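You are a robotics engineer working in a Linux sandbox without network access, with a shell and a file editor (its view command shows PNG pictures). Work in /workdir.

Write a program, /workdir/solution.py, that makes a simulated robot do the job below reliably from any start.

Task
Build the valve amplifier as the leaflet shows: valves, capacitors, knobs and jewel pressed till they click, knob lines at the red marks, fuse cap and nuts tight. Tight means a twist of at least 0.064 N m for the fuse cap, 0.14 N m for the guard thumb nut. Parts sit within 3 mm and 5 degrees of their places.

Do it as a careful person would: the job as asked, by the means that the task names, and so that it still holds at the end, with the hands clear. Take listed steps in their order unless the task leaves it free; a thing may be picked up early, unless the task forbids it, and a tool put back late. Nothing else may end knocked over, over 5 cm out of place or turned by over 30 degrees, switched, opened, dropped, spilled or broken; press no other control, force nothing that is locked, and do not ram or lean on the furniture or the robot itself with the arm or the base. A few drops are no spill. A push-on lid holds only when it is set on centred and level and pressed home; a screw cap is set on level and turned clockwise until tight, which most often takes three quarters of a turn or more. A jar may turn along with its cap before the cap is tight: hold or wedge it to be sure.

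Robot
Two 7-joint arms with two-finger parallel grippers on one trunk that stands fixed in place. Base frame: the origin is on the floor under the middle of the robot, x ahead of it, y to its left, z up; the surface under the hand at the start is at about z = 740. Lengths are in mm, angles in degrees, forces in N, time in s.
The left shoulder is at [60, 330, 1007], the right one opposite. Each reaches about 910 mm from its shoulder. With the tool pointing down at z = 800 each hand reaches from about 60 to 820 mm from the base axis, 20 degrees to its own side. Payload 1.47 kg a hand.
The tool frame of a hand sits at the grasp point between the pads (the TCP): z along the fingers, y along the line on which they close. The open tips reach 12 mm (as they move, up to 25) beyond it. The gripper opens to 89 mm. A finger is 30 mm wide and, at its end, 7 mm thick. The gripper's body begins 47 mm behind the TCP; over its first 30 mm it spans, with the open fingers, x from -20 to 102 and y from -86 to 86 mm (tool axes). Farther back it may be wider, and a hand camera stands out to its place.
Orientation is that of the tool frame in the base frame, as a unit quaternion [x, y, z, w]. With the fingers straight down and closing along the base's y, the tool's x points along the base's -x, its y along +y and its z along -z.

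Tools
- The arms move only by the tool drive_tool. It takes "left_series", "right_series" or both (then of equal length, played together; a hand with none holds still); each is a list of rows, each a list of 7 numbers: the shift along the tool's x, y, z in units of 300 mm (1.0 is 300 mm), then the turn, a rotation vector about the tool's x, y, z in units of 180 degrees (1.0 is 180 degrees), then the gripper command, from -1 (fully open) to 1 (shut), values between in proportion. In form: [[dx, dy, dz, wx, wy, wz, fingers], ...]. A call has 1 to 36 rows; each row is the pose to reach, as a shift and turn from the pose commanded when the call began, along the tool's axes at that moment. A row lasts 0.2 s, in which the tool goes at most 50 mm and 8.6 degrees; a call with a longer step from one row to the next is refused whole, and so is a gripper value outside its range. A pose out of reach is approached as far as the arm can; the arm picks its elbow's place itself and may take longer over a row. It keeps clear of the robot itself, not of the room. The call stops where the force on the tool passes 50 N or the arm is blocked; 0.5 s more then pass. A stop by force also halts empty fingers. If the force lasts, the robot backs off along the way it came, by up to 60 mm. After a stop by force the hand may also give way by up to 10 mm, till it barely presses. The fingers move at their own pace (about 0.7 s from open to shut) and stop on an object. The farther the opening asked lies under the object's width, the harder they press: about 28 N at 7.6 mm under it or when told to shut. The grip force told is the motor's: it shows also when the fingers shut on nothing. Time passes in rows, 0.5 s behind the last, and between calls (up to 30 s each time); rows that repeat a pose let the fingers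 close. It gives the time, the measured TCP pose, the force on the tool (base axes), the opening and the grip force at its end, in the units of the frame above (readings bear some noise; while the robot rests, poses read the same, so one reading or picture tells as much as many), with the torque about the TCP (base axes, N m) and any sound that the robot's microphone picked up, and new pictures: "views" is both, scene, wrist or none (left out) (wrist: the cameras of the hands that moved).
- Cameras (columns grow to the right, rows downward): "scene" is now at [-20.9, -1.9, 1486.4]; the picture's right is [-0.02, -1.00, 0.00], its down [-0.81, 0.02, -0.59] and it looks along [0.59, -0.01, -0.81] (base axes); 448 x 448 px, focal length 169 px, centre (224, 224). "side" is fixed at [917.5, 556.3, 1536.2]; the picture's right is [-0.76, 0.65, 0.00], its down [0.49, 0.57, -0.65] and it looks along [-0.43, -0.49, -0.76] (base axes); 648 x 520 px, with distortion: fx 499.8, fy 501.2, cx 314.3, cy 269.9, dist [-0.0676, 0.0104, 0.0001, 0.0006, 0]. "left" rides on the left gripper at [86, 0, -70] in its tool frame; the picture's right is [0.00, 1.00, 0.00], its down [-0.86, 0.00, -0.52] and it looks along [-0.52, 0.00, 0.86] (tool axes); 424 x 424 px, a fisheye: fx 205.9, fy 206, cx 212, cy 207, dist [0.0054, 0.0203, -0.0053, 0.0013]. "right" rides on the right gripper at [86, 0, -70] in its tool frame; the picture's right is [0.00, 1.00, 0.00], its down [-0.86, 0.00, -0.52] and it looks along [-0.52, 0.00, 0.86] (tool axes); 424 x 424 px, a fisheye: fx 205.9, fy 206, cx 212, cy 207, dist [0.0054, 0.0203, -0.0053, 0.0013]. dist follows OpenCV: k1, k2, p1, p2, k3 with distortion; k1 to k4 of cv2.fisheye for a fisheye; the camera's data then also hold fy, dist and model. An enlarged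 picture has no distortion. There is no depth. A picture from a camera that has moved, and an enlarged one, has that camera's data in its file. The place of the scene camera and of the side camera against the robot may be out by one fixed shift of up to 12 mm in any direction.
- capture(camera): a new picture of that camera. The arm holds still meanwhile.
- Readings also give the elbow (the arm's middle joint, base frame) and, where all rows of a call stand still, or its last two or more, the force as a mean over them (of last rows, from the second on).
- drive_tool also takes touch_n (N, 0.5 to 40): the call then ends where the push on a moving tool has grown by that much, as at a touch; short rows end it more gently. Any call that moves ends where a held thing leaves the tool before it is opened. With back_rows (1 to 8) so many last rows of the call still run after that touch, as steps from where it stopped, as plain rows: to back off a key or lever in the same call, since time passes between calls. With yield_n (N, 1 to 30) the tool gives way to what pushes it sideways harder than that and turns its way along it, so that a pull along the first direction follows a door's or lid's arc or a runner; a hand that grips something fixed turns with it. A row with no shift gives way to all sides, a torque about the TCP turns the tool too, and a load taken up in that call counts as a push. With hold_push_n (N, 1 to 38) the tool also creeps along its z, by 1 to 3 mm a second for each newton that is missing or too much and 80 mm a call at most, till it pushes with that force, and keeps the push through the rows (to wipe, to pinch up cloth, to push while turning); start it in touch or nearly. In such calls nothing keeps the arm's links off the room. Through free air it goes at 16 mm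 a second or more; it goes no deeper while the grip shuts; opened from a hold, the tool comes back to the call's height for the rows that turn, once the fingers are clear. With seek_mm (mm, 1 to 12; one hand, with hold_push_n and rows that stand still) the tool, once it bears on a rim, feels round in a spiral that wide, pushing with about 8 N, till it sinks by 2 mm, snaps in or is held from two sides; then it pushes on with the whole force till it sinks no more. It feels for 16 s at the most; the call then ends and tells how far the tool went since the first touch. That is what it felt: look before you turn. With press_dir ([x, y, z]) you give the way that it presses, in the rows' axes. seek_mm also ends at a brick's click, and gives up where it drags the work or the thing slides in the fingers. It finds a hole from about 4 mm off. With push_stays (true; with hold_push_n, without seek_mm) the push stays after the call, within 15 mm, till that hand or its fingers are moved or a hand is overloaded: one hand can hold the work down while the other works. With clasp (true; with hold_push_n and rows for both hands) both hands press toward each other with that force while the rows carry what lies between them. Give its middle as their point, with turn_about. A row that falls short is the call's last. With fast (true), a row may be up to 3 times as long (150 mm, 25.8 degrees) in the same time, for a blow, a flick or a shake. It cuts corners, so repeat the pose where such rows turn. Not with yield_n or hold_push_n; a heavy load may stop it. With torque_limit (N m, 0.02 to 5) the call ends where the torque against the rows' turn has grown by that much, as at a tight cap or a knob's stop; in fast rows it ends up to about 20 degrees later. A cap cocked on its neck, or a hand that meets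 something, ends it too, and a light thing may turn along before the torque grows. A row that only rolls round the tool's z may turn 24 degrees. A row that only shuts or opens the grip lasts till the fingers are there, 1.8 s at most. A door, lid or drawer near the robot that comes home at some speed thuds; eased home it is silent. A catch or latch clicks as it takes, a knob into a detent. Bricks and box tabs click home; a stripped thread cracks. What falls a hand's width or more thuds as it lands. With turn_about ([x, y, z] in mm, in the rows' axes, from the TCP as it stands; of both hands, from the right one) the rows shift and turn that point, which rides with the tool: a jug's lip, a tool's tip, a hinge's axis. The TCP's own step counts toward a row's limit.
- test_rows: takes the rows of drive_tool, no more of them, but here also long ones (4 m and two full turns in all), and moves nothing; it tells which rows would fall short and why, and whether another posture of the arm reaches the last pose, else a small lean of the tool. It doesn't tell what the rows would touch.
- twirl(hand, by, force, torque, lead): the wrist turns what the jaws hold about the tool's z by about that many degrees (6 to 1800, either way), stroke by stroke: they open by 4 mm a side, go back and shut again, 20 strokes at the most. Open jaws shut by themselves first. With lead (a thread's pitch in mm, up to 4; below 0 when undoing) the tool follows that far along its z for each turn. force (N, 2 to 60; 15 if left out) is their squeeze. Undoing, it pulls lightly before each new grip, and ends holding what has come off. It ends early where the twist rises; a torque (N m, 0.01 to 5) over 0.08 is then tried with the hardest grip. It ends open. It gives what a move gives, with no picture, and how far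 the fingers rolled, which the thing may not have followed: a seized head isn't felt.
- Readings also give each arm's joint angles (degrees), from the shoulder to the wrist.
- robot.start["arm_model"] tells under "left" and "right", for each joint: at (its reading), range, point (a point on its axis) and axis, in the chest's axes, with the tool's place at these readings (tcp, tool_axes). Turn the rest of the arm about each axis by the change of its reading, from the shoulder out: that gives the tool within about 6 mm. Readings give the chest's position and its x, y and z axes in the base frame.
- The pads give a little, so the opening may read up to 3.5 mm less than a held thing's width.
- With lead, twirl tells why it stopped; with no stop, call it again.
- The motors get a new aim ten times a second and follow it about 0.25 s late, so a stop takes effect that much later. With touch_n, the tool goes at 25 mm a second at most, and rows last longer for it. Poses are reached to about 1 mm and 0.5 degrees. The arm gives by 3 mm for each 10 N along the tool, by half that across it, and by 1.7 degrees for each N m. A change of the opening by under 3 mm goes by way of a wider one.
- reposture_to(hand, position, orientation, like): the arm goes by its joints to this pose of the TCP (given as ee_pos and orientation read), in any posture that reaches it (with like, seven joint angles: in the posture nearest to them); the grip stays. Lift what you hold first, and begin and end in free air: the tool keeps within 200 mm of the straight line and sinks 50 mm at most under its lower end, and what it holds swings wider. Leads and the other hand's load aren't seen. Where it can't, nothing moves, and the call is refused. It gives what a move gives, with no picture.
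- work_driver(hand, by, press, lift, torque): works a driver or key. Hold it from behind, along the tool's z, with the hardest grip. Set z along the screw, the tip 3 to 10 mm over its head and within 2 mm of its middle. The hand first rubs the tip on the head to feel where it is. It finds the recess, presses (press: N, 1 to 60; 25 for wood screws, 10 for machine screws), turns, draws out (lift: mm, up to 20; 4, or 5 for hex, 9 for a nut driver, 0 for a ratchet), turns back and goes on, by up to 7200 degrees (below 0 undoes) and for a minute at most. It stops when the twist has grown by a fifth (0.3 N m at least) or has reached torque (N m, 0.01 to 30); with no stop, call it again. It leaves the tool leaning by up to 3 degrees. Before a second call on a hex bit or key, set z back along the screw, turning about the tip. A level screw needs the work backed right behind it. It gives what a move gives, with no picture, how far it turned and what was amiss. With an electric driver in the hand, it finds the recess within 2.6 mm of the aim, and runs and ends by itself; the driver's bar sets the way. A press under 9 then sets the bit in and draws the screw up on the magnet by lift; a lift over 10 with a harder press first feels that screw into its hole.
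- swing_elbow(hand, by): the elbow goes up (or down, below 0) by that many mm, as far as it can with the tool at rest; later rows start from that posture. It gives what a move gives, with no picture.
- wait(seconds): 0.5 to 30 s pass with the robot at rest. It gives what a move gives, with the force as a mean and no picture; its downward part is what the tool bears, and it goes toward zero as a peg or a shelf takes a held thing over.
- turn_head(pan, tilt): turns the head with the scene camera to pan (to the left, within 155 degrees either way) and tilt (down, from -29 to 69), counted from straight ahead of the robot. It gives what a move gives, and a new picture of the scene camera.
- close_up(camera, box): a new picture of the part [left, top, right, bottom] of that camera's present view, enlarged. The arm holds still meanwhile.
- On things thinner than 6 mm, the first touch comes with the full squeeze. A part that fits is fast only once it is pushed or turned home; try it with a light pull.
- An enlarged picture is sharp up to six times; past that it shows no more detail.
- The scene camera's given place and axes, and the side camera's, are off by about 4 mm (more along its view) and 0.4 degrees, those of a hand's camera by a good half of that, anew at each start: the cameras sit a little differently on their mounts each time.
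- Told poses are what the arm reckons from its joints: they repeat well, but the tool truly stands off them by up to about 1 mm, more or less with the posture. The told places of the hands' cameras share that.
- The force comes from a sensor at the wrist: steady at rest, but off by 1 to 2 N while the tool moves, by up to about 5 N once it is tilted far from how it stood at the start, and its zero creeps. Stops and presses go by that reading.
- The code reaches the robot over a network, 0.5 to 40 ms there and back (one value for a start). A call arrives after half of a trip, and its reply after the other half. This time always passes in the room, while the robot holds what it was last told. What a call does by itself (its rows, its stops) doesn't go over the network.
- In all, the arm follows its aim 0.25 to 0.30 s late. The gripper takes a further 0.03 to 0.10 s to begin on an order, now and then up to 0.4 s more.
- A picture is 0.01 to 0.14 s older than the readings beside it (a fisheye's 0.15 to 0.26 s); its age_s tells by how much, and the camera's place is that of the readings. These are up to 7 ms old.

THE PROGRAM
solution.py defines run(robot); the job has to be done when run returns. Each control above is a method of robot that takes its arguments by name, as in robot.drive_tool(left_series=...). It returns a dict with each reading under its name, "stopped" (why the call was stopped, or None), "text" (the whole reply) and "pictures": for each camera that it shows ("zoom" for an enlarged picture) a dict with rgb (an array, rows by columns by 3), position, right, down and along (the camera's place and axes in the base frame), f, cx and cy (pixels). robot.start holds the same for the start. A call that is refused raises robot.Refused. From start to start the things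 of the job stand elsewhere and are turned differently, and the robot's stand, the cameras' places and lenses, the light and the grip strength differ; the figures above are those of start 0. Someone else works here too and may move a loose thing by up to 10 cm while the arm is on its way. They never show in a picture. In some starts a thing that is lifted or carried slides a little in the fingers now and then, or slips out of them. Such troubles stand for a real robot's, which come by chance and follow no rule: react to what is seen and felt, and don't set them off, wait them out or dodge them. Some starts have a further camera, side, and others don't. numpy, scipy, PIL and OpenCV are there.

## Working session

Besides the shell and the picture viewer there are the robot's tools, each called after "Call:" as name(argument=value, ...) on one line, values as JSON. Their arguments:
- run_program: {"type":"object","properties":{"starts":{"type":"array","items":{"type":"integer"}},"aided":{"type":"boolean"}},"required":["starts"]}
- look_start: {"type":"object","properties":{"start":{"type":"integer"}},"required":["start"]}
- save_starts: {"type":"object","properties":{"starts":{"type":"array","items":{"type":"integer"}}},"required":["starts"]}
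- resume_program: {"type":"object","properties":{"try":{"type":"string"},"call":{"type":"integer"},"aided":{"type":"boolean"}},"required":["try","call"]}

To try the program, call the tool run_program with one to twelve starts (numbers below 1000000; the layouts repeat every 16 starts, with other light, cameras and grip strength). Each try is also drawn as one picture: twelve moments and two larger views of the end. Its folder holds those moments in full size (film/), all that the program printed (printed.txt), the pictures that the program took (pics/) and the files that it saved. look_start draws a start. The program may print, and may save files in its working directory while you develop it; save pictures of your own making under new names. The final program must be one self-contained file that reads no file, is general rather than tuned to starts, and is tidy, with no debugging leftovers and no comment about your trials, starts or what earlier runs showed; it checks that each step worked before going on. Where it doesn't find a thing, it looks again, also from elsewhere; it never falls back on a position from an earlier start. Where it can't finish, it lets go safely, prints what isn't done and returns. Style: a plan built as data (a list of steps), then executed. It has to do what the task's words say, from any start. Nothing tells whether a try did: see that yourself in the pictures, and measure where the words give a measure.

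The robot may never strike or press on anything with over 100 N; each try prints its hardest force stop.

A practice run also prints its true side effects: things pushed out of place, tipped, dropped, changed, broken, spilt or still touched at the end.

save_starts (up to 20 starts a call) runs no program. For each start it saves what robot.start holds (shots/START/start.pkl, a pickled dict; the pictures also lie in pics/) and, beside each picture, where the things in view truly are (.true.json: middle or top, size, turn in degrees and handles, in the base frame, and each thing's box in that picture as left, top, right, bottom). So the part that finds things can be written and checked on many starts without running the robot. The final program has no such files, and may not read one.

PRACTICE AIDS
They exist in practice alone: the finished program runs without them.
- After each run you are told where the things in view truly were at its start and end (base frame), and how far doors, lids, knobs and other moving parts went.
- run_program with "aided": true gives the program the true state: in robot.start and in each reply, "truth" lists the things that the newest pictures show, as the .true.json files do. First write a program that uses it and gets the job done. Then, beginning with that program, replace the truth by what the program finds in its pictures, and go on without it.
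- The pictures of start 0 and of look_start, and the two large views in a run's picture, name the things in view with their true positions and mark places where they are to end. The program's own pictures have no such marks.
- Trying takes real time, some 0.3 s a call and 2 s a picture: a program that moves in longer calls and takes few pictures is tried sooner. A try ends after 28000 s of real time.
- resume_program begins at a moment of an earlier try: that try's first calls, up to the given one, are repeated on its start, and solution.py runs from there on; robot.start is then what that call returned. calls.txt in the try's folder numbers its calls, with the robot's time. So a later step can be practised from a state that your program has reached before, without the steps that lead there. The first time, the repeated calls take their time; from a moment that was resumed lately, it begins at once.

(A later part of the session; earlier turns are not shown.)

```bash
cd /workdir && cat src/i_work.py
```

```text
# ---------------------------------------------------------------- the work

SURVEY = [(410, 500, 12), (410, 300, 12), (410, 100, 12), (595, 100, 12), (595, 300, 12), (595, 500, 12),
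          (760, 500, 23), (760, 300, 23), (760, 100, 23)]
WIDE = (12, 9, 9, 6, 6, 4, 3, 2, 1.5, 1)
CLOSE = (6, 4, 3, 2, 1.5, 1)


class Builder:
    """Finds the things on the table and fits the parts."""

    def __init__(self, robot):
        readings = dict(robot.start)
        self.hands = [Hand(robot, readings, side) for side in ('right', 'left')]
        self.troubles = Trouble, robot.Refused
        self.bench = self.tray_home = None

    # ---- looking

    def park(self, hand):
        goal = downward((300, hand.sign * 560, 1080), hand.sign * 40)
        if span(hand.pose[:3, 3], goal[:3, 3]) > 30:
            hand.travel(goal)

    def use(self, hand):
        """Clears the other arm out of this one's way."""
        for other in self.hands:
            if other is not hand:
                self.park(other)

    def survey(self):
        """Pictures of the whole table from above."""
        views = []
        for hand, (x, y, lean) in product(self.hands, SURVEY):
            self.use(hand)
            hand.opening = 0
            hand.travel(camera_at((x, hand.sign * y, 1140), 0, lean))
            middle = np.array([x + 400 * np.tan(np.radians(lean - 12)), hand.sign * y, TABLE])
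            views += [hand.picture(middle + (0, side, 0), 150) for side in (-110, 110)]
        return views

    def view_from(self, hand, target, side, height=1030.0, slant=22.0):
        """Brings the camera to look down on a target, from behind it or that far round to the side."""
        yaw = bearing(target - hand.shoulder) + side
        eye = target + (height - target[2]) * (UP + np.tan(np.radians(slant)) * heading(yaw))
        self.use(hand)
        hand.travel(camera_at(eye, yaw, 0))

    def calibrate(self, chassis, views):
        """Looks at the chassis from several sides, which tells where it is and how the cameras sit on the hands."""
        views = list(views)
        for hand, side in product(self.hands[::-1], (-150, -75, 0, 75)):
            hand.camera = CAMERA_MOUNT.copy()
            self.view_from(hand, apply(chassis, DECK * UP), side * hand.sign)
            views += [hand.picture(apply(chassis, (x, -5, DECK)), 85) for x in (-60, 60)]
        chassis = fit(CHASSIS, chassis, views, (9, 9, 0, 0, 0, 3), WIDE, hands=self.hands)
        log('calibrated', chassis[:3, 3], yaw_of(chassis), [support(CHASSIS, chassis, [v for v in views if v.hand is h]) for h in self.hands], [((inverse(CAMERA_MOUNT) @ h.camera)[:3, 3], turn_of(inverse(CAMERA_MOUNT) @ h.camera)) for h in self.hands])
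        if support(CHASSIS, chassis, views) < 0.6:
            raise Trouble('the chassis is not found')
        return chassis

    def take_stock(self):
        """Finds out where everything is."""
        views = self.survey()
        if self.bench:
            self.locate_chassis(views)
        else:
            self.bench = Bench(self.calibrate(search_flat(CHASSIS, views, 0)[0], views))
        self.bench.update(views)

    def refit_chassis(self, views, spread, windows):
        """Corrects the chassis' pose by pictures. Tells whether they bear it out."""
        bench = self.bench
        for view, part in product(views, bench.parts):
            if part is view.hand.load:
                view.hide(apply(view.tool @ view.hand.grip, part.kind.shape.surface()))
            elif part.seated:
                view.hide(part.points())
        pose = fit(CHASSIS, bench.chassis, views, (spread, spread, 0, 0, 0, spread / 5), windows)
        found = support(CHASSIS, pose, views) > 0.5
        log('chassis', (pose - bench.chassis)[:3, 3], round(wrap(yaw_of(pose) - yaw_of(bench.chassis)), 2), 'support', round(support(CHASSIS, pose, views), 2))
        if found:
            bench.move_chassis(pose)
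        return found

    def locate_chassis(self, views):
        """Finds the chassis in these pictures, where it was or elsewhere."""
        before = self.bench.chassis
        for pose in [before, *search_flat(CHASSIS, views, 0)]:
            self.bench.move_chassis(pose)
            if self.refit_chassis([view.copy() for view in views], 9, WIDE):
                return
        self.bench.move_chassis(before)
        self.bench.stale = True
        raise Trouble('the chassis is not found')

    def find_chassis(self):
        """Looks for the chassis round the place where it was, with an empty hand."""
        views, middle = [], apply(self.bench.chassis, DECK * UP)
        hand = min(self.hands, key=lambda hand: (bool(hand.load), span(hand.pose[:3, 3], middle)))
        for side in (-60, 60):
            self.view_from(hand, middle, side, height=1130, slant=5)
            views.append(hand.picture(middle, 210))
        self.locate_chassis(views)

    def sight_chassis(self, hand, seat):
        """Checks where the chassis is before the load goes to its seat; the plate is held aside to see past it."""
        views = []
        for aside in (-110, 110) if hand.load.kind is PLATE else (0,):
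            hand.travel(seat @ shift(y=aside) @ inverse(hand.grip))
            views.append(hand.picture(seat[:3, 3], 130))
        if not self.refit_chassis(views, 4, CLOSE):
            self.find_chassis()
            self.use(hand)

    # ---- drawing things into reach

    def drag(self, hand, tool, width, way):
        """Takes hold of something that stands on the table and slides it. Tells how far it went."""
        log('drag', hand.side, tool[:3, 3], width, way)
        self.use(hand)
        hand.opening = min(width + 2 * PLAY, OPEN)
        hand.travel(tool)
        try:
            self.close_in(hand, tool, width, 45)
        except Trouble:
            self.bench.stale = True
            raise
        start = hand.pose
        hand.nudge(way, step=6, rest=2)
        gone = (hand.pose - start)[:3, 3] * (1, 1, 0)
        self.let_go(hand, min(width + 2 * PLAY, OPEN), 45)
        return gone

    def draw_chassis(self):
        """Slides the chassis to where the hands can do their work."""
        bench = self.bench
        way = chassis_way(bench, self.hands, 25 if any(part.seated for part in bench.parts) else 10)
        if way.any():
            hand, tool, width = plan_chassis_drag(bench, self.hands, way)
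            bench.move_chassis(shift(*self.drag(hand, tool, width, way)) @ bench.chassis)
            self.find_chassis()

    def slide_tray(self, way):
        self.drag(*plan_tray_drag(self.bench, self.hands, way), way)
        self.bench.stale = True

    def draw_tray(self):
        """Slides the plate's tray to where a hand reaches the plate. Tells whether there was need to."""
        way = tray_way(self.bench, self.hands)
        if way.any():
            if self.tray_home is None:
                self.tray_home = self.bench.trays[0][:3, 3]
            self.slide_tray(way)
        return way.any()

    def return_tray(self):
        """Slides the plate's tray toward where it stood. Tells whether it is back there."""
        way = np.zeros(3) if self.tray_home is None else self.tray_home - self.bench.trays[0][:3, 3]
        if np.linalg.norm(way) < 20:
            return True
        self.slide_tray(way)
        return False

    # ---- taking parts and setting them down

    def close_in(self, hand, tool, width, depth):
        """Goes in along the fingers and shuts them on something of this width."""
        hand.go(tool @ shift(z=-depth))
        try:
            hand.go(tool, step=5, rest=1, touch_n=8)
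            hand.set_opening(0)
            if not max(width - 4.5, width / 2) < hand.width < width + 2.5:
                raise Trouble(f'the fingers shut to {hand.width} mm instead of {width} mm')
        except Trouble:
            self.let_go(hand, width + PLAY, depth)
            raise

    def let_go(self, hand, opening, depth):
        hand.load = None
        hand.set_opening(opening)
        hand.move(hand.pose @ shift(z=-depth), step=15)

    def choose(self, step):
        """The part to move next, with the step if it is that step's part and not just in the way."""
        bench = self.bench
        parts = sorted(bench.loose(step.kind), key=lambda part: (len(bench.missed(part)), part.middle[0]))
        for part in parts:
            if plan_transfer(bench, self.hands, part, step):
                return part, step
        for part in parts:
            if blocker := blocker_of(bench, self.hands, part):
                return blocker, None
        if not parts:
            bench.misses, bench.stale = [], True
            raise Trouble(f'no {step.kind.name} is found')
        self.give_up(parts[0], np.eye(4), 'is out of reach')

    def give_up(self, part, tool, reason):
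        """Notes that this tool pose failed to take a part, and has the part looked for anew."""
        self.bench.misses.append((part, tool))
        self.bench.lose(part)
        raise Trouble(f'the {part.kind.name} {reason}')

    def approach(self, part, step):
        """Plans how to move a part, and brings the hand over it."""
        transfer = plan_transfer(self.bench, self.hands, part, step)
        if not transfer:
            self.give_up(part, np.eye(4), 'is out of reach')
        self.use(transfer.hand)
        transfer.hand.opening = transfer.width + PLAY
        transfer.hand.travel(part.pose @ inverse(transfer.grip))
        return transfer

    def inspect(self, part, hand):
        """Pictures of a loose part from as many sides as it takes to tell its pose. Also tells whether they do."""
        kind, views, sides = part.kind, [], [hand.roll(hand.pose)]
        marked = kind.mark and part.upright
        for look in range(4):
            if look:
                sides.append(max((-135, -70, 0, 70, 135), key=lambda side: abs(wrap(np.subtract(sides, side))).min()))
                self.view_from(hand, part.middle, sides[-1])
            views.append(hand.picture(part.middle, max(kind.shape.size) / 2 + 20))
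            before = part.pose  # dev
            seen = part.refit(views, CLOSE, 0.3) > 0.3
            log('confirm', kind.name, (part.pose - before)[:3, 3], 'support', round(support(kind.shape, part.pose, views), 2), part.pose[:3, 3])
            if look and not seen:
                self.give_up(part, np.eye(4), 'is not where it was seen')
            if seen and (look or part.upright and not marked) and (not marked or part.find_mark(views)):
                return views, True
        return views, False

    def pick(self, part, step):
        """Takes a part and lifts it a little. One whose mark does not show is taken to be set down in the open."""
        views, known = self.inspect(part, self.approach(part, step).hand)
        transfer = self.approach(part, step if known else None)
        hand, shape, tool = transfer.hand, part.kind.shape, part.pose @ inverse(transfer.grip)
        log('transfer', part.kind.name, hand.side, transfer.to_seat, round(transfer.cost, 1), 'lean', round(180 - tilt_of(tool)), round(180 - tilt_of(transfer.grip)), transfer.goal[:3, 3])
        depth = max(-apply(inverse(tool), part.points())[:, 2].min() + tip_reach(transfer.width) + 12, 20)
        hand.go(tool @ shift(z=-depth), rest=2)
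        views.append(hand.picture(part.middle, max(shape.size) / 2 + 15))
        before = part.pose  # dev
        part.refit(views, CLOSE, 0.3)
        if part.kind.mark and part.upright:
            part.find_mark(views)
        log('confirm last', part.kind.name, (part.pose - before)[:3, 3], round(wrap(yaw_of(part.pose) - yaw_of(before)), 1), 'support', round(support(shape, part.pose, views[-1:]), 2))
        if support(shape, part.pose, views[-1:]) < 0.2:
            self.give_up(part, tool, 'is not where it was seen')
        try:
            self.close_in(hand, part.pose @ inverse(transfer.grip), transfer.width, depth)
        except Trouble as trouble:
            self.give_up(part, tool, f'is not in the grip: {trouble}')
        hand.load, hand.grip = part, inverse(hand.pose) @ part.pose
        hand.grip = shift(y=-apply(inverse(hand.pose), part.middle)[1]) @ hand.grip
        hand.go(shift(z=25) @ hand.pose, step=8)
        return transfer

    def put_down(self, hand, goal):
        """Lowers the load onto a free spot till it or the fingers touch, and lets go."""
        part = hand.load
        hand.travel(goal @ inverse(hand.grip))
        self.lower(hand, shift(z=25) @ goal, 3)
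        hand.nudge(-34 * UP, step=1, touch_n=3)
        part.pose = shift(z=goal[2, 3] - hand.held[2, 3]) @ hand.held
        self.let_go(hand, hand.width + 2 * PLAY, 55)

    # ---- fitting parts

    def lower(self, hand, goal, step):
        """Lowers the load to this pose. Backs off if it touches sooner, as it does when it has slid in the fingers."""
        if hand.move(goal @ inverse(hand.grip), step, rest=2, touch_n=3) and not hand.clicked:
            hand.nudge(2 * step * UP + 2 * UP, rest=2)

    def align(self, hand, goal):
        """Brings the load as exactly over this pose as the arm can."""
        hand.go(shift(z=(hand.held - goal)[2, 3]) @ goal @ inverse(hand.grip), rest=2)
        for _ in range(3):
            error = (goal - hand.held)[:3, 3] * (1, 1, 0)
            if abs(error).max() < 0.55:
                break
            hand.nudge(error * (abs(error) >= 0.55), rest=2)
        log('aligned', (hand.held - goal)[:3, 3], turn_of(hand.held @ inverse(goal)))

    def sink(self, hand, level, limit, rest_force):
        """Lowers the load's foot to this height, giving way sideways. Ends early at a click or at this push."""
        for count in range(60):
            force, way = hand.force - rest_force, hand.held[2, 3] - level
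            log('   sink', round(hand.held[2, 3] - TABLE, 1), force)
            if way < 0.3 or force[2] > limit or hand.clicked:
                break
            aside = np.clip(0.3 * force * (abs(force) > 0.7), -0.8, 0.8) * (1, 1, 0)
            if abs(force[:2]).max() > 2 + 0.2 * force[2] and count % 3 < 2:
                hand.nudge(aside, rest=1)
            elif way > 12 and np.linalg.norm(force) < 1.5:
                hand.nudge(aside - min(way - 6, 30) * UP, step=1.5, rest=1, touch_n=4)
            else:
                hand.nudge(aside - 1.5 * UP, rest=1)

    def enter(self, hand, mouth, limit, rest_force):
        """Lowers the load into the mouth of its seat. If it bears on the rim, lifts it and tries a little to the side."""
        spots, wish = [np.array(spot) for spot in product(range(-2, 3), range(-2, 3), [0])], np.zeros(3)
        for _ in range(13):
            spots.sort(key=lambda spot: span(spot, wish) + 0.6 * np.linalg.norm(spot))
            self.align(hand, shift(*spots.pop(0)) @ mouth)
            self.sink(hand, mouth[2, 3] - 4, limit, rest_force)
            if hand.clicked or hand.held[2, 3] < mouth[2, 3] - 3.5:
                return
            wish = (hand.held - mouth)[:3, 3] + np.clip((hand.force - rest_force) / 1.5, -1, 1)
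            log('feel', (hand.held - mouth)[:3, 3], hand.force - rest_force)
            hand.nudge(6 * UP, rest=1)
        raise Trouble(f'the {hand.load.kind.name} does not go into its seat')

    def seat(self, transfer, step):
        """Brings the part over its seat, takes aim, and puts it home."""
        hand, part, bench = transfer.hand, transfer.hand.load, self.bench
        home, level = inverse(bench.chassis) @ transfer.goal, transfer.goal[2, 3]
        bite = part.kind.shape.size[2] - part.kind.tips

        def goal(lift):
            return shift(z=lift) @ bench.chassis @ home

        self.sight_chassis(hand, goal(step.entry))
        hand.travel(goal(step.entry + HOVER) @ inverse(hand.grip))
        hand.sounds.clear()
        self.lower(hand, goal(step.entry + HOVER), 3)
        rest_force = hand.force
        self.refit_chassis([hand.picture(goal(step.entry)[:3, 3], 70)], 1, CLOSE[3:])
        log_load(self, hand)
        self.lower(hand, goal(step.entry + 2.5), 1)
        if not hand.clicked:
            self.enter(hand, goal(step.entry), 9 if step.click else 5, rest_force)
        self.sink(hand, level - 4, 22 if step.click else 4, rest_force)
        log('entered', (hand.held - goal(0))[:3, 3])
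        if step.twist:
            self.screw(hand, step.twist, transfer.width, level)
        elif not hand.clicked if step.click else hand.held[2, 3] > level + 0.6 * bite:
            raise Trouble(f'the {step.kind.name} does not go home')
        log('seated', (hand.held - goal(0))[:3, 3], turn_of(hand.held @ inverse(goal(0))), hand.sounds)
        part.pose = goal(0)
        self.let_go(hand, transfer.width + PLAY, max(bite + 10, 25))
        if step.click and not hand.clicked:
            raise Trouble(f'the {step.kind.name} came off again')
        part.seated = True
        log_after(self, hand, part, step)

    def screw(self, hand, twist, width, level):
        """Turns the load clockwise, stroke by stroke, down toward this height till it takes this twist."""
        name, points = hand.load.kind.name, self.bench.obstacles(hand.load)
        hold = shift(*(hand.held - hand.pose)[:2, 3], level - hand.held[2, 3]) @ hand.pose

        def room(way, most):
            fits = [strain(hand, hold @ turn(z=way * angle), width, points, 0) < 15 for angle in range(10, most, 10)]
            return 10 * (fits + [False]).index(False)

        ahead = room(1, 100)
        back = room(-1, 180 - ahead)
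        zeros, turned, wary = [hand.twist], 0.0, 0
        log('room', back, ahead)
        for _ in range(300):
            angle, felt = turn_of(inverse(hold) @ hand.pose)[2], hand.twist - np.mean(zeros)
            log('twist', round(angle), round(felt, 3), round(hand.held[2, 3] - TABLE, 1), hand.force, turned)
            if felt > twist:
                return
            if turned > 3600:
                break
            if angle > ahead - 4:
                hand.set_opening(width + PLAY)
                for lift in (2, 0):
                    zeros.append(hand.twist)
                    hand.move(hold @ turn(z=-back) @ shift(z=-lift), rest=1)
                hand.set_opening(0)
                turned += back + ahead
            elif wary or felt > 0.5 * twist:
                hand.spin(3, 3, rest=2)
                wary = max(wary - 1, 0)
            elif hand.spin(min(ahead - angle, 175), 6, rest=2, torque_limit=0.5 * twist, hold_push_n=3):
                wary = 12
        if hand.nudge(12 * UP, step=1, touch_n=6):
            self.let_go(hand, width + PLAY, 30)
            raise Defeat(f'the {name} is on its thread but does not get tight')
        raise Trouble(f'the {name} does not take its thread')

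    def install(self, step):
        """Brings a step's part nearer to being fitted. Tells whether it is fitted now."""
        self.draw_chassis()
        if step.kind is PLATE and self.draw_tray():
            return False
        transfer = self.pick(*self.choose(step))
        if transfer.to_seat:
            self.seat(transfer, step)
        else:
            self.put_down(transfer.hand, transfer.goal)
        return transfer.to_seat

    # ---- getting over troubles

    def free_hand(self, hand, hurried):
        """Gets a hand clear and sets down what it holds: on a free spot or where it came from, if hurried just there."""
        if hand.dropped:
            self.bench.lose(hand.load)
            hand.load = None
        if hand.load and hurried:
            self.bench.lose(hand.load)
            hand.load = None
            hand.nudge((TABLE - hand.pose[2, 3]) * UP, step=8, touch_n=4)
            self.let_go(hand, hand.width + 2 * PLAY, 55)
        elif hand.load:
            self.use(hand)
            rest = plan_rest(self.bench, hand.load, [(0, hand, hand.grip, hand.width)])
            self.put_down(hand, rest.goal if rest and hand.load.kind is not PLATE else hand.load.pose)
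        hand.rise()

    def recover(self):
        for hand, hurried in product(self.hands, (False, False, True, True)):
            with suppress(*self.troubles):
                self.free_hand(hand, hurried)

    def persist(self, work, *arguments):
        """Repeats a piece of work till it tells that it is done, looking anew whenever things have moved."""
        for _ in range(14):
            try:
                log('STEP', [a.kind.name for a in arguments], self.hands[0].readings['clock'])
                if not self.bench or self.bench.stale:
                    self.take_stock()
                if work(*arguments):
                    return
            except self.troubles as trouble:
                print(f'starting over: {trouble}')
                log('TROUBLE', trouble)
                self.recover()
        raise Defeat('it did not work after many tries')
```

```bash
cd /workdir && cat src/c_view.py src/d_shapes.py src/e_things.py src/j_main.py
```

```text
# ---------------------------------------------------------------- pictures

BRIGHT, DARK = (0.33, 0.34, 0.33), (-0.5, -0.35, -0.15)
BLUE, YELLOW, RED = (-0.7, 0.0, 0.7), (0.6, 0.4, -1.0), (1.0, -0.7, -0.3)


def sample(image, pixels):
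    if not pixels.size:
        return np.zeros(pixels.shape[:-1] + image.shape[2:])
    flat = pixels.reshape(-1, pixels.shape[-2], 2).astype(np.float32)
    found = cv2.remap(image, flat, None, cv2.INTER_LINEAR, borderMode=cv2.BORDER_REPLICATE)
    return found.reshape(pixels.shape[:-1] + image.shape[2:])


class View:
    """An enlarged picture of a hand's camera. Colours are logarithms, so that shade only adds a constant."""

    def __init__(self, hand, picture, tool, width):
        axes = np.array([picture['right'], picture['down'], picture['along']]).T
        self.hand, self.tool = hand, tool.copy()
        self.tool[:3, :3] = Rotation.from_matrix(axes @ CAMERA_MOUNT[:3, :3].T).as_matrix()
        self.f, self.centre = picture['f'], np.array([picture['cx'], picture['cy']]) - 0.5
        self.colours = cv2.GaussianBlur(np.log(picture['rgb'].astype(np.float32) + 10), (0, 0), 0.8)
        self.clear = np.pad(np.ones(np.subtract(self.colours.shape[:2], 4), np.float32), 2)
        self.tones = {}
        for box in gripper_boxes(width)[:6]:
            self.hide(apply(self.tool, corners(box)))

    @property
    def camera(self):
        return self.tool @ self.hand.camera

    def copy(self):
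        """The same picture, in which things can be hidden without hiding them in this one."""
        twin = copy.copy(self)
        twin.clear = self.clear.copy()
        return twin

    def project(self, points):
        camera = self.camera
        rays = (points - camera[:3, 3]) @ camera[:3, :3]
        return self.centre + self.f * rays[..., :2] / np.maximum(rays[..., 2:], 1.0)

    def hide(self, points):
        """Leaves out the part of the picture that a convex thing covers."""
        pixels = np.clip(self.project(points), -5000, 5000).astype(np.int32)
        cv2.fillConvexPoly(self.clear, cv2.convexHull(pixels), 0.0)

    def shows(self, pixels):
        return sample(self.clear, pixels) > 0.99

    def toned(self, tone):
        if tone not in self.tones:
            self.tones[tone] = self.colours @ np.float32(tone)
        return self.tones[tone]


def slopes(image, blur, shade=0.0):
    """The direction in which the image falls off, of nearly unit length at clear edges, less this share of shade."""
    smooth = cv2.GaussianBlur(image, (0, 0), blur) - shade * cv2.GaussianBlur(image, (0, 0), 2 * blur)
    fall = -np.dstack([cv2.Sobel(smooth, -1, 1, 0), cv2.Sobel(smooth, -1, 0, 1)]) / 8
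    return fall / np.sqrt((fall ** 2).sum(2, keepdims=True) + (0.03 / blur) ** 2)


# ---------------------------------------------------------------- shapes

def edge(points, along, outward, sign, shown=UP, hidden=0.0):
    """Rows of: point, direction, outward, a face that must be in sight, one that must not, and a sign.

    The sign is 1 where the shape's tone is stronger inside the edge, -1 where it is weaker, 0 if unknown.
    """
    return np.stack(np.broadcast_arrays(points, along, outward, shown, hidden, float(sign)), 1)


def ring(x, y, z, radius, sign, count=20, arc=(0, 360)):
    outward = heading(np.linspace(*arc, count, endpoint=False))
    return edge((x, y, z) + radius * outward, np.cross(UP, outward), outward, sign)


def stroke(start, end, outward, sign, count=10, **faces):
    points = np.linspace(start, end, count + 2)[1:-1]
    return edge(points, unit(np.subtract(end, start)), unit(outward), sign, **faces)


def polygon(points, z, sign, count):
    """The sides of a level polygon whose corners run counterclockwise."""
    points = np.array([(*point, z) for point in points], float)
    return np.concatenate([stroke(a, b, np.cross(b - a, UP), sign, count)
                           for a, b in zip(points, np.roll(points, -1, 0))])


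def rectangle(x, y, z, half_x, half_y, sign, count):
    return polygon([(x - half_x, y - half_y), (x + half_x, y - half_y), (x + half_x, y + half_y),
                    (x - half_x, y + half_y)], z, sign, count)


def block(size, count):
    """The outline of a box that stands on the origin."""
    half, found = np.array(size) / 2, []
    for shown, hidden in product(np.concatenate([np.eye(3), -np.eye(3)]), repeat=2):
        along = np.cross(shown, hidden)
        if along.any():
            middle = (shown + hidden + UP) * half
            found.append(stroke(middle - along * half, middle + along * half, shown + hidden, 1,
                                int(count * abs(along @ half) / half.max()), shown=shown, hidden=hidden))
    return np.concatenate(found)


def box_points(size, step=6):
    """Points on the faces of a box that stands on the origin."""
    half = np.array(size) / 2
    points = np.array(list(product(*(np.linspace(-h, h, int(2 * h / step) + 2) for h in half))))
    return points[(abs(points) == half).any(1)] + half * UP


def cylinder_points(radius, height):
    around = radius * heading(np.arange(0, 360, 20))
    return np.concatenate([around + z * UP for z in np.linspace(0, height, int(height / 6) + 2)] + [[height * UP]])


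@dataclass(eq=False)
class Flat:
    """A shape with fixed edges."""
    tone: tuple
    size: tuple
    lines: np.ndarray

    def edges(self, eye):
        return self.lines

    def surface(self):
        return box_points(self.size)


@dataclass(eq=False)
class Round:
    """Cylinders (radius, from, to) on top of each other, topped by rings (radius, sign) or a dome of some radius."""
    tone: tuple
    sections: tuple
    rings: tuple = ()
    dome: float = 0.0
    sign: int = 1

    @property
    def size(self):
        return 2 * self.sections[0][0], 2 * self.sections[0][0], self.sections[-1][2] + self.dome

    def surface(self):
        return cylinder_points(self.size[0] / 2, self.size[2])

    def edges(self, eye):
        (foot, low, _), (head, _, top) = self.sections[0], self.sections[-1]
        around = heading(np.arange(0, 360, 12))
        along = np.cross(UP, around)
        found = [ring(0, 0, top, radius, sign) for radius, sign in self.rings]
        for radius, start, end in self.sections:
            grazing = np.degrees(np.arccos(radius / max(np.hypot(*eye[:2]), radius)))
            for outward in heading(bearing(eye) + np.array([-grazing, grazing])) if grazing > 30 else ():
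                found.append(stroke(radius * outward + start * UP, radius * outward + end * UP, outward, self.sign,
                                    int((end - start) / 6) + 3, shown=unit(eye - end * UP)))
            if end < top:
                found.append(edge(radius * around + end * UP, along, UP, self.sign, around - 0.3 * unit(eye)))
        for radius, z, face in ((foot, low, -UP), (head, top, UP))[:1 if self.dome else 2]:
            for shown, hidden in ((face, around), (around, face)):
                found.append(edge(radius * around + z * UP, along, around + face, self.sign, shown, hidden))
        if self.dome:
            sight, sine = unit(eye - top * UP), self.dome / np.linalg.norm(eye - top * UP)
            across = unit(np.cross(sight, UP + 1e-3))
            normals = sine * sight + np.sqrt(1 - sine ** 2) * around @ [across, np.cross(sight, across), sight]
            normals = normals[normals[:, 2] > 0]
            found.append(edge(top * UP + self.dome * normals, unit(np.cross(sight, normals)), normals, self.sign, sight))
        return np.concatenate(found)


def edges_seen(shape, pose, view):
    """Points of a shape's edges that face the camera, the way across each as seen from there, and their signs."""
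    eye = apply(inverse(pose), view.camera[:3, 3])
    points, along, outward, shown, hidden, signs = shape.edges(eye).transpose(1, 0, 2)
    sight = eye - points
    across = unit(np.cross(sight, along))
    across *= np.sign((across * outward).sum(1, keepdims=True))
    keep = ((shown * sight).sum(1) > 0) & ((hidden * sight).sum(1) <= 0)
    return apply(pose, points[keep]), across[keep] @ pose[:3, :3].T, signs[keep, 0]


def match_edges(shape, pose, view, window):
    """For each edge point in the picture: where it is, the way across, how far off the edge is, and how clear."""
    points, across, signs = edges_seen(shape, pose, view)
    keep = view.shows(view.project(points))
    points, across, signs = points[keep], across[keep], signs[keep]
    if not len(points):
        return points, across, signs, signs, signs
    pixel = np.linalg.norm(points - view.camera[:3, 3], axis=1) / view.f
    step = np.maximum(window / 12, pixel / 4)
    stops = np.arange(-16, 17)
    profile = sample(view.toned(shape.tone), view.project(points[:, None] + (step[:, None] * stops)[..., None]
                                                          * across[:, None]))
    drop = profile[:, :-4] - profile[:, 4:]
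    drop = np.where(signs[:, None] == 0, abs(drop), drop * signs[:, None])
    rows, peak = np.arange(len(drop)), 1 + (drop * (1 - 0.5 * (stops[2:-2] / 14) ** 2))[:, 1:-1].argmax(1)
    before, at, after = (drop[rows, peak + k] for k in (-1, 0, 1))
    fine = np.clip((before - after) / np.minimum(2 * (before - 2 * at + after), -1e-6), -1, 1)
    clear = np.clip(at / np.minimum(4 * step / pixel, 3) / 0.03 - 0.2, 0, 1) * (abs(peak - 14) < 13)
    return points, across, (peak - 14 + fine) * step, clear, pixel


def fit(shape, pose, views, spread, windows, frame=np.eye(4), hands=()):
    """Moves a pose till the shape's edges lie on those in the pictures.

    spread tells how far it may shift and turn along the frame's axes. The cameras of these hands are corrected too.
    """
    pivot = apply(pose, UP * shape.size[2] / 2)
    jitter = 6 + 6 * len(hands)
    spread = np.array([*spread, *(3, 3, 3, 0.3, 0.3, 0.3) * len(hands), *(0.3,) * 3 * len(views)]) + 1e-4
    axes = block_diag(frame[:3, :3], frame[:3, :3], np.eye(len(spread) - 6))
    stiffness = axes / spread ** 2 @ axes.T
    state, first, mounts = np.zeros(len(spread)), pose, [hand.camera for hand in hands]
    for window in windows:
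        rows, offsets, weights = [np.zeros((0, len(state)))], [[]], [[]]
        for n, view in enumerate(views):
            own = slice(jitter + 3 * n, jitter + 3 * n + 3)
            points, across, offset, clear, pixel = match_edges(shape, shift(*state[own]) @ pose, view, window)
            row = np.zeros((len(points), len(state)))
            row[:, :3] = row[:, own] = across
            row[:, 3:6] = np.radians(np.cross(points - pivot - state[:3], across))
            if view.hand in hands:
                camera, k = view.camera, 6 + 6 * hands.index(view.hand)
                row[:, k:k + 3] = -across @ camera[:3, :3]
                row[:, k + 3:k + 6] = -np.radians(np.cross(points - camera[:3, 3], across)) @ camera[:3, :3]
            rows.append(row)
            offsets.append(offset)
            weights.append(clear / np.maximum(window / 2, pixel) ** 2)
        rows, offsets, weights = map(np.concatenate, (rows, offsets, weights))
        change = np.zeros(len(state))
        for _ in range(5):
            trust = weights / (1 + 6 * weights * (offsets - rows @ change) ** 2)
            change = np.linalg.solve(rows.T @ (rows * trust[:, None]) + stiffness,
                                     rows.T @ (trust * offsets) - stiffness @ state)
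        state += change
        pose = shift(*(pivot + state[:3])) @ turn(*state[3:6]) @ shift(*-pivot) @ first
        for k, (hand, mount) in enumerate(zip(hands, mounts), 1):
            hand.camera = mount @ shift(*state[6 * k:6 * k + 3]) @ turn(*state[6 * k + 3:6 * k + 6])
    return pose


def support(shape, pose, views):
    """The share of a shape's edges that the pictures bear out."""
    found = [match_edges(shape, pose, view, 2.0)[2:] for view in views]
    offset, clear, pixel = (np.concatenate(column) for column in zip(*found))
    return float((clear * np.exp(-(offset / (0.6 + 0.5 * pixel)) ** 2)).sum() / (len(clear) + 10))


# ---------------------------------------------------------------- the amplifier and its parts

DECK = 49.0
TRAY_FLOOR, TRAY_RIM, TRAY_NESTS, PLATE_RAILS = 6.0, 10.0, 14.0, 15.0


def chassis_lines():
    lines = [rectangle(0, 60, 93.6, 32.4, 25.4, 0, 10), ring(100, -70, 68.6, 7, -1, 12),
             ring(100, -70, 69, 3.9, -1, 8), ring(-100, -70, 55.4, 3.85, 1, 8)]
    for s in (-1, 1):
        lines += [ring(78 * s, 60, 58.5, 14.1, -1), ring(78 * s, 60, 59.2, 5.7, 0, 10),
                  ring(112 * s, -12, 150.7, 2, 0, 8), ring(35 * s, -70, 62.3, 2.25, 0, 8),
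                  polygon([(35 * s - 3.5, -49), (35 * s, -55.5), (35 * s + 3.5, -49)], 50, -1, 4),
                  stroke((129.8 * s, -90, DECK), (129.8 * s, 90, DECK), (s, 0, 0), 1, 30),
                  stroke((-125, 94.9 * s, 48.6), (125, 94.9 * s, 48.6), (0, s, 0), 0, 20)]
        for x, outer, inner in ((22, 17.35, 14.5), (64, 13.85, 11.0)):
            lines += [ring(x * s, -12, 58, outer, 1, 20, (-70, 250)), ring(x * s, -12, 58, inner, -1, 20, (-70, 250))]
    return np.concatenate(lines)


def plate_lines():
    slots = [rectangle(x, 0, 4, 3, 16, 1, 3) for x in np.linspace(-75, 75, 8)]
    return np.concatenate([block((254, 54, 4), 30), ring(-112, 0, 4, 3.8, 1, 12), ring(112, 0, 4, 3.8, 1, 12), *slots])


def stripe(start, end, width, shown):
    """The two long edges of a mark that lies in a part's plane y = 0."""
    return np.concatenate([stroke(np.add(start, side * width / 2), np.add(end, side * width / 2), side, 1, 5,
                                  shown=shown) for side in np.array([(0, 1, 0), (0, -1, 0)])])


def valve_key(radius):
    return Flat(YELLOW, (0, 0, 0), stripe((radius + 0.5, 0, 5), (radius + 4, 0, 5), 2.6, (1, 0, 0.15)))


def chassis_points():
    stubs = [(s * x, y, radius, top) for s in (-1, 1) for x, y, radius, top in (
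        (78, 60, 14, 59), (22, -12, 17.5, 58), (64, -12, 14, 58), (35, -70, 3, 62.4), (112, -12, 3, 150.7))]
    stubs += [(100, -70, 7, 69), (-100, -70, 4, 55.4)]
    return np.concatenate([box_points((280, 190, DECK + 1), 8), apply(shift(0, 60, DECK), box_points((66, 52, 45))),
                           *(cylinder_points(radius, top - DECK) + (x, y, DECK) for x, y, radius, top in stubs)])


@dataclass(eq=False)
class Kind:
    """A kind of part. tips is how high above its foot the finger tips take it. Its mark lies toward its x axis."""
    name: str
    shape: object
    tips: float
    mark: object = None
    plug: object = None
    glass: object = None

    @property
    def round(self):
        return isinstance(self.shape, Round)

    @property
    def rolls(self):
        """Whether it may be found on its side."""
        return self.round and self.shape.size[2] > 1.5 * self.shape.size[0]


CHASSIS = Flat(BRIGHT, (280, 190, DECK), chassis_lines())
CHASSIS_POINTS = chassis_points()
TRAYS = [Flat(BLUE, (x, y, TRAY_RIM), block((x, y, TRAY_RIM), 40)) for x, y in ((280, 240), (230, 230))]

CAPACITOR = Kind('capacitor', Round(BLUE, ((12.4, 9.2, 55),), ((9.1, -1),)), 15,
                 plug=Round(BRIGHT, ((4.5, 0, 8),), sign=0))
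COVER = Kind('transformer cover', Flat(RED, (72, 58, 50), block((71.4, 57.4, 49.6), 12)), 22)
LARGE_VALVE = Kind('large valve', Round(DARK, ((14, 0.2, 20), (13.5, 20, 59.5)), dome=14.1), 22, valve_key(14),
                   glass=Round(BLUE, ((13.5, 20, 59.5),), dome=14.1))
SMALL_VALVE = Kind('small valve', Round(DARK, ((10.3, 0.2, 46),), dome=10.6), 21, valve_key(10.5),
                   glass=Round(BLUE, ((10, 20, 46),), dome=10.6))
FUSE = Kind('fuse', Round(BRIGHT, ((3, 0, 32),), ((3, 1),), sign=0), 22)
FUSE_CAP = Kind('fuse cap', Round(DARK, ((10.5, 0.6, 21.9),)), 8)
JEWEL = Kind('jewel', Round(RED, ((8, 0.6, 13.7),)), 5)
KNOB = Kind('knob', Round(DARK, ((13, 0.6, 17.8),)), 6,
            Flat(BRIGHT, (0, 0, 0), stripe((2, 0, 18), (12, 0, 18), 1.6, UP)))
SLEEVE = Kind('sleeve', Round(BRIGHT, ((8, 0.4, 84.9),), ((7.8, 1), (3.6, -1)), sign=0), 50)
PLATE = Kind('guard plate', Flat(DARK, (254, 54, 4), plate_lines()), -3)
NUT = Kind('thumb nut', Round(YELLOW, ((9.9, 5, 14),), ((3.4, -1),)), 5)
KINDS = [PLATE, COVER, CAPACITOR, KNOB, FUSE_CAP, JEWEL, NUT, SLEEVE, LARGE_VALVE, SMALL_VALVE, FUSE]


@dataclass
class Step:
    """One part to fit. seat is where its foot ends in the chassis' frame, entry how far over that it meets its seat.

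    facings are the bearings allowed to its x axis. It is pressed till it clicks, or turned till it takes a twist (N m).
    """
    kind: Kind
    seat: tuple
    entry: float
    facings: tuple = tuple(range(0, 360, 15))
    click: bool = False
    twist: float = 0.0


PLAN = [
    Step(CAPACITOR, (-78, 60, 50), 9, click=True),
    Step(CAPACITOR, (78, 60, 50), 9, click=True),
    Step(COVER, (0, 60, DECK), 45, (0, 180)),
    Step(SMALL_VALVE, (-64, -12, DECK), 9, (-90,), click=True),
    Step(LARGE_VALVE, (-22, -12, DECK), 9, (-90,), click=True),
    Step(LARGE_VALVE, (22, -12, DECK), 9, (-90,), click=True),
    Step(SMALL_VALVE, (64, -12, DECK), 9, (-90,), click=True),
    Step(FUSE, (100, -70, DECK), 20),
    Step(FUSE_CAP, (100, -70, 63), 18, twist=0.12),
    Step(JEWEL, (-100, -70, DECK), 6.5, click=True),
    Step(KNOB, (-35, -70, 52), 10.5, (90,), click=True),
    Step(KNOB, (35, -70, 52), 10.5, (90,), click=True),
    Step(SLEEVE, (-112, -12, DECK), 102),
    Step(SLEEVE, (112, -12, DECK), 102),
    Step(PLATE, (0, -12, 134), 17, (0, 180)),
    Step(NUT, (-112, -12, 138), 13, twist=0.19),
    Step(NUT, (112, -12, 138), 13, twist=0.19),
]


def run(robot):
    builder = Builder(robot)
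    tasks = [(f'fitting a {step.kind.name}', builder.install, step) for step in PLAN]
    tasks.append(('putting the tray back', builder.return_tray))
    try:
        while tasks:
            builder.persist(*tasks[0][1:])
            tasks.pop(0)
        print('The amplifier is built.')
    except Defeat as defeat:
        print(f'Stopped at {tasks[0][0]}: {defeat}. Not done:', ', '.join(task[0] for task in tasks))
    builder.recover()
    for hand in builder.hands:
        with suppress(*builder.troubles):
            builder.park(hand)
```

```bash
cd /workdir && cat src/f_search.py src/g_bench.py
```

```text
# ---------------------------------------------------------------- searching the pictures

CELL = 3.0
GRID = np.stack(np.meshgrid(np.arange(180, 1100, CELL), np.arange(-720, 720, CELL), [TABLE], indexing='ij'), -1)[:, :, 0]


def cell_of(point):
    cells = np.clip(np.rint((point - GRID[0, 0])[..., :2] / CELL), 0, np.subtract(GRID.shape[:2], 1)).astype(int)
    return cells[..., 0], cells[..., 1]


def lying(shape, middle, direction):
    """The pose of a round part on its side, the top toward this bearing."""
    return standing(*middle, direction) @ turn(y=90) @ shift(z=-shape.size[2] / 2)


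def from_above(view, image, height):
    """An image of this view laid on a level plane over the table, and where it shows that plane."""
    pixels = view.project(GRID + height * UP)
    return sample(image, pixels), view.shows(pixels)


def search_flat(shape, views, floor, count=3):
    """The likeliest poses of a shape with a flat top, by its edges on that top."""
    height, field, seen = shape.size[2], 0.0, 1.0
    for view in views:
        image, shown = from_above(view, cv2.GaussianBlur(view.toned(shape.tone), (0, 0), 1.5), floor + height)
        field, seen = field + slopes(image, 0.8) * shown[..., None], seen + shown
    field = np.float32(field / seen[..., None])
    points, _, outward, shown, _, signs = shape.lines.transpose(1, 0, 2)
    keep = (shown[:, 2] > 0) & (abs(points[:, 2] - height) < 12)
    half, found = int(np.hypot(*shape.size[:2]) / 2 / CELL) + 2, []
    for yaw in range(0, 360, 3):
        kernel = np.zeros((2 * half + 1, 2 * half + 1, 2), np.float32)
        cells = np.rint(apply(turn(z=yaw), points[keep])[:, :2] / CELL).astype(int) + half
        np.add.at(kernel, tuple(cells.T), apply(turn(z=yaw), outward * signs)[keep, 1::-1])
        scores = cv2.matchTemplate(field, kernel, cv2.TM_CCORR)
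        best = np.unravel_index(scores.argmax(), scores.shape)
        found.append((scores[best], standing(*GRID[half:, half:][best][:2], TABLE + floor, yaw)))
    poses = []
    for _, pose in sorted(found, key=lambda entry: -entry[0]):
        if all(np.linalg.norm(pose[:3, 3] - other[:3, 3]) > 15 or pose[:3, 0] @ other[:3, 0] < 0.9 for other in poses):
            poses.append(pose)
    return poses[:count]


def disc(radius):
    across = 2 * round(radius / CELL) + 1
    return cv2.getStructuringElement(cv2.MORPH_ELLIPSE, (across, across))


def beyond(pose, size, points):
    """How far points lie outside the footprint of a box."""
    return (abs(apply(inverse(pose), points)[..., :2]) - np.array(size[:2]) / 2).max(-1)


def within(pose, size, margin=0.0, points=GRID):
    return beyond(pose, size, points) < margin


def bare_table(views):
    """Where some view shows the wood, which has the warmer half of the colours."""
    bare = np.zeros(GRID.shape[:2], bool)
    for hand in {view.hand for view in views}:
        laid = [from_above(view, view.colours, 0.0) for view in views if view.hand is hand]
        colours = np.concatenate([image[shown] for image, shown in laid])
        warmth = colours[:, 0] - colours[:, 2]
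        wood = np.median(colours[warmth >= np.median(warmth)], 0)
        for image, shown in laid:
            red, green, blue = np.moveaxis(image - wood, 2, 0)
            bare |= shown & (abs(red - blue) < 0.15) & (abs(red - green) < 0.07) & (abs(green + 0.1) < 0.6)
    return bare


def standing_out(tone, views, height, radius):
    """By how much this tone changes round each place at this height, in the view where it changes least."""
    least = np.full(GRID.shape[:2], np.inf)
    for view in views:
        across = 2 * round(radius * view.f / (view.camera[2, 3] - TABLE - height)) + 1
        contrast = cv2.morphologyEx(view.toned(tone), cv2.MORPH_GRADIENT, np.ones((across, across)))
        contrast, shown = from_above(view, contrast, height)
        least[shown] = np.minimum(least, contrast)[shown]
    return np.where(np.isfinite(least), least, 0.0)


def agreement(shape, pose, shifts, views, fields):
    """How well the pictures' edges agree with the shape's, for each of these shifts of the pose."""
    total, count = np.zeros(len(shifts)), 25.0
    for view in views:
        points, across, signs = edges_seen(shape, pose, view)
        points, across, signs = points[signs != 0], across[signs != 0], signs[signs != 0]
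        ways = unit(view.project(points + across) - view.project(points)) * signs[:, None]
        pixels = view.project(shifts[:, None] + points)
        shown = view.shows(pixels)
        total += ((sample(fields[view], pixels) * ways).sum(2) * shown).sum(1)
        count = count + shown.sum(1)
    return total / count


def search_round(shape, views, floors, allowed, count, on_side=False):
    """The likeliest poses of a round part, upright or on its side."""
    radius, height = shape.size[0] / 2, shape.size[2]
    fields = {view: slopes(view.toned(shape.tone), 1.5 * view.f / (view.camera[2, 3] - TABLE), 0.9) for view in views}
    attitudes = [lying(shape, radius * UP, direction) for direction in range(0, 360, 15)] if on_side else [shift()]
    probe = radius if on_side else height - shape.dome
    cells = allowed & (standing_out(shape.tone, views, probe + TRAY_FLOOR / 2, radius + 3) > 0.2)
    places = GRID[cells] + floors[cells][:, None] * UP
    _, patches = np.unique(places[:, :2] // 45, axis=0, return_inverse=True)
    found = []
    for patch in np.unique(patches):
        group = places[patches == patch]
        middle = group.mean(0)
        near = [view for view in views if view.shows(view.project(group + probe * UP)).any()]
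        for attitude in attitudes:
            scores = agreement(shape, shift(*middle) @ attitude, group - middle, near, fields)
            found += [(scores[k], shift(*group[k]) @ attitude) for k in np.argsort(-scores)[:1 if on_side else 20]]
    best = []
    for score, pose in sorted(found, key=lambda entry: -entry[0]):
        if score < 0.07 or len(best) == count:
            break
        if all(abs(apply(pose - other, [0 * UP, height * UP])).max() > 7 for other in best):
            best.append(pose)
    return best
# ---------------------------------------------------------------- what is where

@dataclass(eq=False)
class Part:
    kind: Kind
    pose: np.ndarray
    seated: bool = False

    @property
    def middle(self):
        return apply(self.pose, UP * self.kind.shape.size[2] / 2)

    @property
    def upright(self):
        return tilt_of(self.pose) < 30

    def points(self):
        return apply(self.pose, self.kind.shape.surface())

    def footprint(self, margin):
        x, y, z = self.kind.shape.size
        if self.upright and self.kind.round:
            return span(GRID, self.middle) < x / 2 + margin
        if self.upright:
            return within(self.pose, (x, y), margin)
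        return within(standing(*self.middle, bearing(self.pose[:3, 2])), (z, x), margin)

    def refit(self, views, windows, least):
        """Tells how well these pictures bear the part out, and corrects its pose if that is more than the least.

        A lying part may point either way. Like the plate, it may also rest with one end on something.
        """
        shape, free = self.kind.shape, not (self.upright and self.kind.round)
        poses = [self.pose]
        if not self.upright:
            poses.append(self.pose @ shift(z=shape.sections[0][1] + shape.size[2]) @ turn(y=180))
        poses = [fit(shape, pose, views, (5, 5, 0.15, 0, 0, 8 * free), windows) for pose in poses]
        ends = [shape] + [self.kind.plug] * bool(self.kind.plug)
        pose = max(poses, key=lambda pose: sum(support(end, pose, views) for end in ends))
        found = support(shape, pose, views)
        if len(views) > 1 and found < 0.6 and (self.kind is PLATE or not self.upright):
            propped = fit(shape, pose, views, (8, 8, 10, 10, 10, 8), np.geomspace(3 + max(shape.size) / 12, 2, 10))
            found, pose = max((found, pose), (support(shape, propped, views) - 0.1, propped), key=lambda entry: entry[0])
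        if found > least:
            self.pose = pose
        return found

    def find_mark(self, views):
        """Turns the pose till its mark lies on that in the pictures. Tells whether one of them shows it clearly."""
        angles = np.arange(-180, 180, 2)
        scores = np.array([[support(self.kind.mark, self.pose @ turn(z=angle), [view]) for view in views]
                           for angle in angles])
        total = scores.sum(1)
        off = wrap(angles - angles[total.argmax()])
        weights = np.maximum(total - total.max() / 2, 0) * (abs(off) < 15) + 1e-9
        if scores.max() > 0.15:
            self.pose = self.pose @ turn(z=angles[total.argmax()] + np.average(off, weights=weights))
        return scores.max() > 0.33


def best_flat(shape, views, floor):
    poses = [fit(shape, pose, views, (9, 9, 0, 0, 0, 3), (8, 6, 4, 3, 2)) for pose in search_flat(shape, views, floor)]
    return max(poses, key=lambda pose: support(shape, pose, views))


class Bench:
    """The chassis, the trays, the parts, and the clutter round them.

    misses holds the parts that were not there for the fingers, each with the tool pose that tried to take it.
    stale tells that something is no longer where it was seen.
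    """

    def __init__(self, chassis):
        self.chassis, self.trays, self.clutter = chassis, [], None
        self.parts, self.misses, self.stale = [], [], True

    def update(self, views):
        """Finds the trays, the clutter and the loose parts in pictures of the whole table.

        The clearest parts are taken first, and the upright before the lying.
        """
        self.trays = [best_flat(shape, views, 0) for shape in TRAYS]
        self.parts = [part for part in self.parts if part.seated or part.refit(views, (3, 2), 0.4) > 0.4]
        bare = bare_table(views)
        for kind in (PLATE, COVER):
            self.find(kind, views, 0.25)
        self.clutter = self.unknown(bare)
        for view in views:
            view.hide(apply(self.chassis, corners((-135, 135, -92, 92, 30, DECK))))
        for kind in KINDS:
            self.find(kind, views, 0.45, margin=12)
        for least, kind in product((0.36, 0.25), KINDS):
            self.find(kind, views, least, on_side=True)
        self.clutter, self.stale = self.unknown(bare), False

    def unknown(self, bare):
        """The large patches that are neither bare table nor a known thing."""
        known = within(self.chassis, CHASSIS.size, 12) | (self.floors(12) > 0) | self.taken(20)
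        patches = cv2.morphologyEx(np.uint8(~(bare | known)), cv2.MORPH_CLOSE, disc(21))
        _, labels, sizes, _ = cv2.connectedComponentsWithStats(cv2.morphologyEx(patches, cv2.MORPH_OPEN, disc(18)))
        return (labels > 0) & (sizes[labels, cv2.CC_STAT_AREA] * CELL ** 2 > 8000) & ~known

    def missing(self, kind):
        return sum(step.kind is kind for step in PLAN) - sum(part.kind is kind for part in self.parts)

    def loose(self, kind):
        return [part for part in self.parts if part.kind is kind and not part.seated]

    def lose(self, part):
        """Forgets a part that is not where it was taken to be."""
        self.parts.remove(part)
        self.stale = True

    def missed(self, part):
        """The tool poses that failed to take a part of this kind at this place."""
        return [tool for old, tool in self.misses if old.kind is part.kind and span(old.middle, part.middle) < 15]

    def move_chassis(self, pose):
        for part in self.parts:
            if part.seated:
                part.pose = pose @ inverse(self.chassis) @ part.pose
        self.chassis = pose

    def floors(self, margin=0.0):
        """The height over the table of what a part would stand on."""
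        return TRAY_FLOOR * np.any([within(pose, shape.size, margin) for shape, pose in zip(TRAYS, self.trays)], 0)

    def floor_under(self, point):
        return TABLE + self.floors()[cell_of(point)]

    def taken(self, margin):
        return np.any([part.footprint(margin) for part in self.parts] + [np.zeros(GRID.shape[:2], bool)], 0)

    def candidates(self, kind, views, margin, on_side):
        """Poses in which the pictures may show a part of this kind, away from the clutter and from the known parts."""
        shape = kind.shape
        if kind is PLATE:
            return [pose for floor in (PLATE_RAILS, TRAY_FLOOR, 0) for pose in search_flat(shape, views, floor, 2)]
        if not kind.round:
            return [shift(z=self.floor_under(pose[:3, 3]) - pose[2, 3]) @ pose
                    for pose in search_flat(shape, views, TRAY_FLOOR / 2)]
        allowed = ~(self.taken(3) | within(self.chassis, CHASSIS.size, 5))
        allowed &= (cv2.dilate(np.uint8(self.clutter), disc(margin)) == 0) | (self.floors() > 0)
        poses = search_round(shape, views, self.floors(), allowed, 16)
        if kind.rolls and on_side:
            for outline, region in (shape, self.floors(-8) > 0), (kind.glass or shape, self.floors(8) == 0):
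                poses += search_round(outline, views, self.floors(), allowed & region, 8, on_side=True)
        return poses

    def doubt(self, part):
        """What speaks against a part being there: that the fingers missed it, or that it is far from the work."""
        gap = min(beyond(pose, shape.size, part.middle) for shape, pose in zip(TRAYS + [CHASSIS], self.trays + [self.chassis]))
        return 0.08 * len(self.missed(part)) + max(gap - 150, 0) / 1000

    def find(self, kind, views, least, margin=0, on_side=False):
        """Adds the missing parts of a kind that have this support."""
        found = [Part(kind, pose) for pose in self.candidates(kind, views, margin, on_side)] if self.missing(kind) else []
        scores = [part.refit(views, (6, 4, 3, 2)[kind.round:], least) - self.doubt(part) for part in found]
        for score, part in sorted(zip(scores, found), key=lambda entry: -entry[0]):
            if score > least and self.missing(kind) and not self.taken(2)[cell_of(part.middle)]:
                if kind.mark and part.upright:
                    part.find_mark([view for view in views if view.shows(view.project(part.middle[None]))[0]])
                self.parts.append(part)
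                log('found', kind.name, round(score, 2), part.middle, 'up' if part.upright else 'lying', round(tilt_of(part.pose)))

    def clutter_points(self):
        """The clutter, taken to rise away from the robot as the leaflet does."""
        depth = np.zeros(GRID.shape[:2])
        for row, cells in enumerate(self.clutter & np.maximum.accumulate(~self.clutter)):
            depth[row] = (depth[row - 1] + CELL) * cells
        points = GRID + np.minimum(10 + 1.8 * depth, 280)[..., None] * UP
        return points[::2, ::2][depth[::2, ::2] > 0]

    def obstacles(self, *without):
        """Points on all things but these parts."""
        points = [apply(self.chassis, CHASSIS_POINTS), self.clutter_points()]
        for shape, pose in zip(TRAYS, self.trays):
            shell = box_points(shape.size, 4)
            points += [apply(pose, shell[~within(np.eye(4), shape.size, -1, shell)]),
                       apply(pose, box_points((*shape.size[:2], TRAY_FLOOR), 12))]
        return np.concatenate(points + [part.points() for part in self.parts if part not in without])

    def free(self, cleared=False):
        """How far each place on the table is from anything outside the cleared places."""
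        empty = ~(self.clutter | self.taken(0) | (self.floors() > 0) | within(self.chassis, CHASSIS.size)) | cleared
        return CELL * cv2.distanceTransform(np.pad(np.uint8(empty), 1), cv2.DIST_L2, 5)[1:-1, 1:-1]

    def seat(self, step, facing=0.0):
        return self.chassis @ standing(*step.seat, facing)
```

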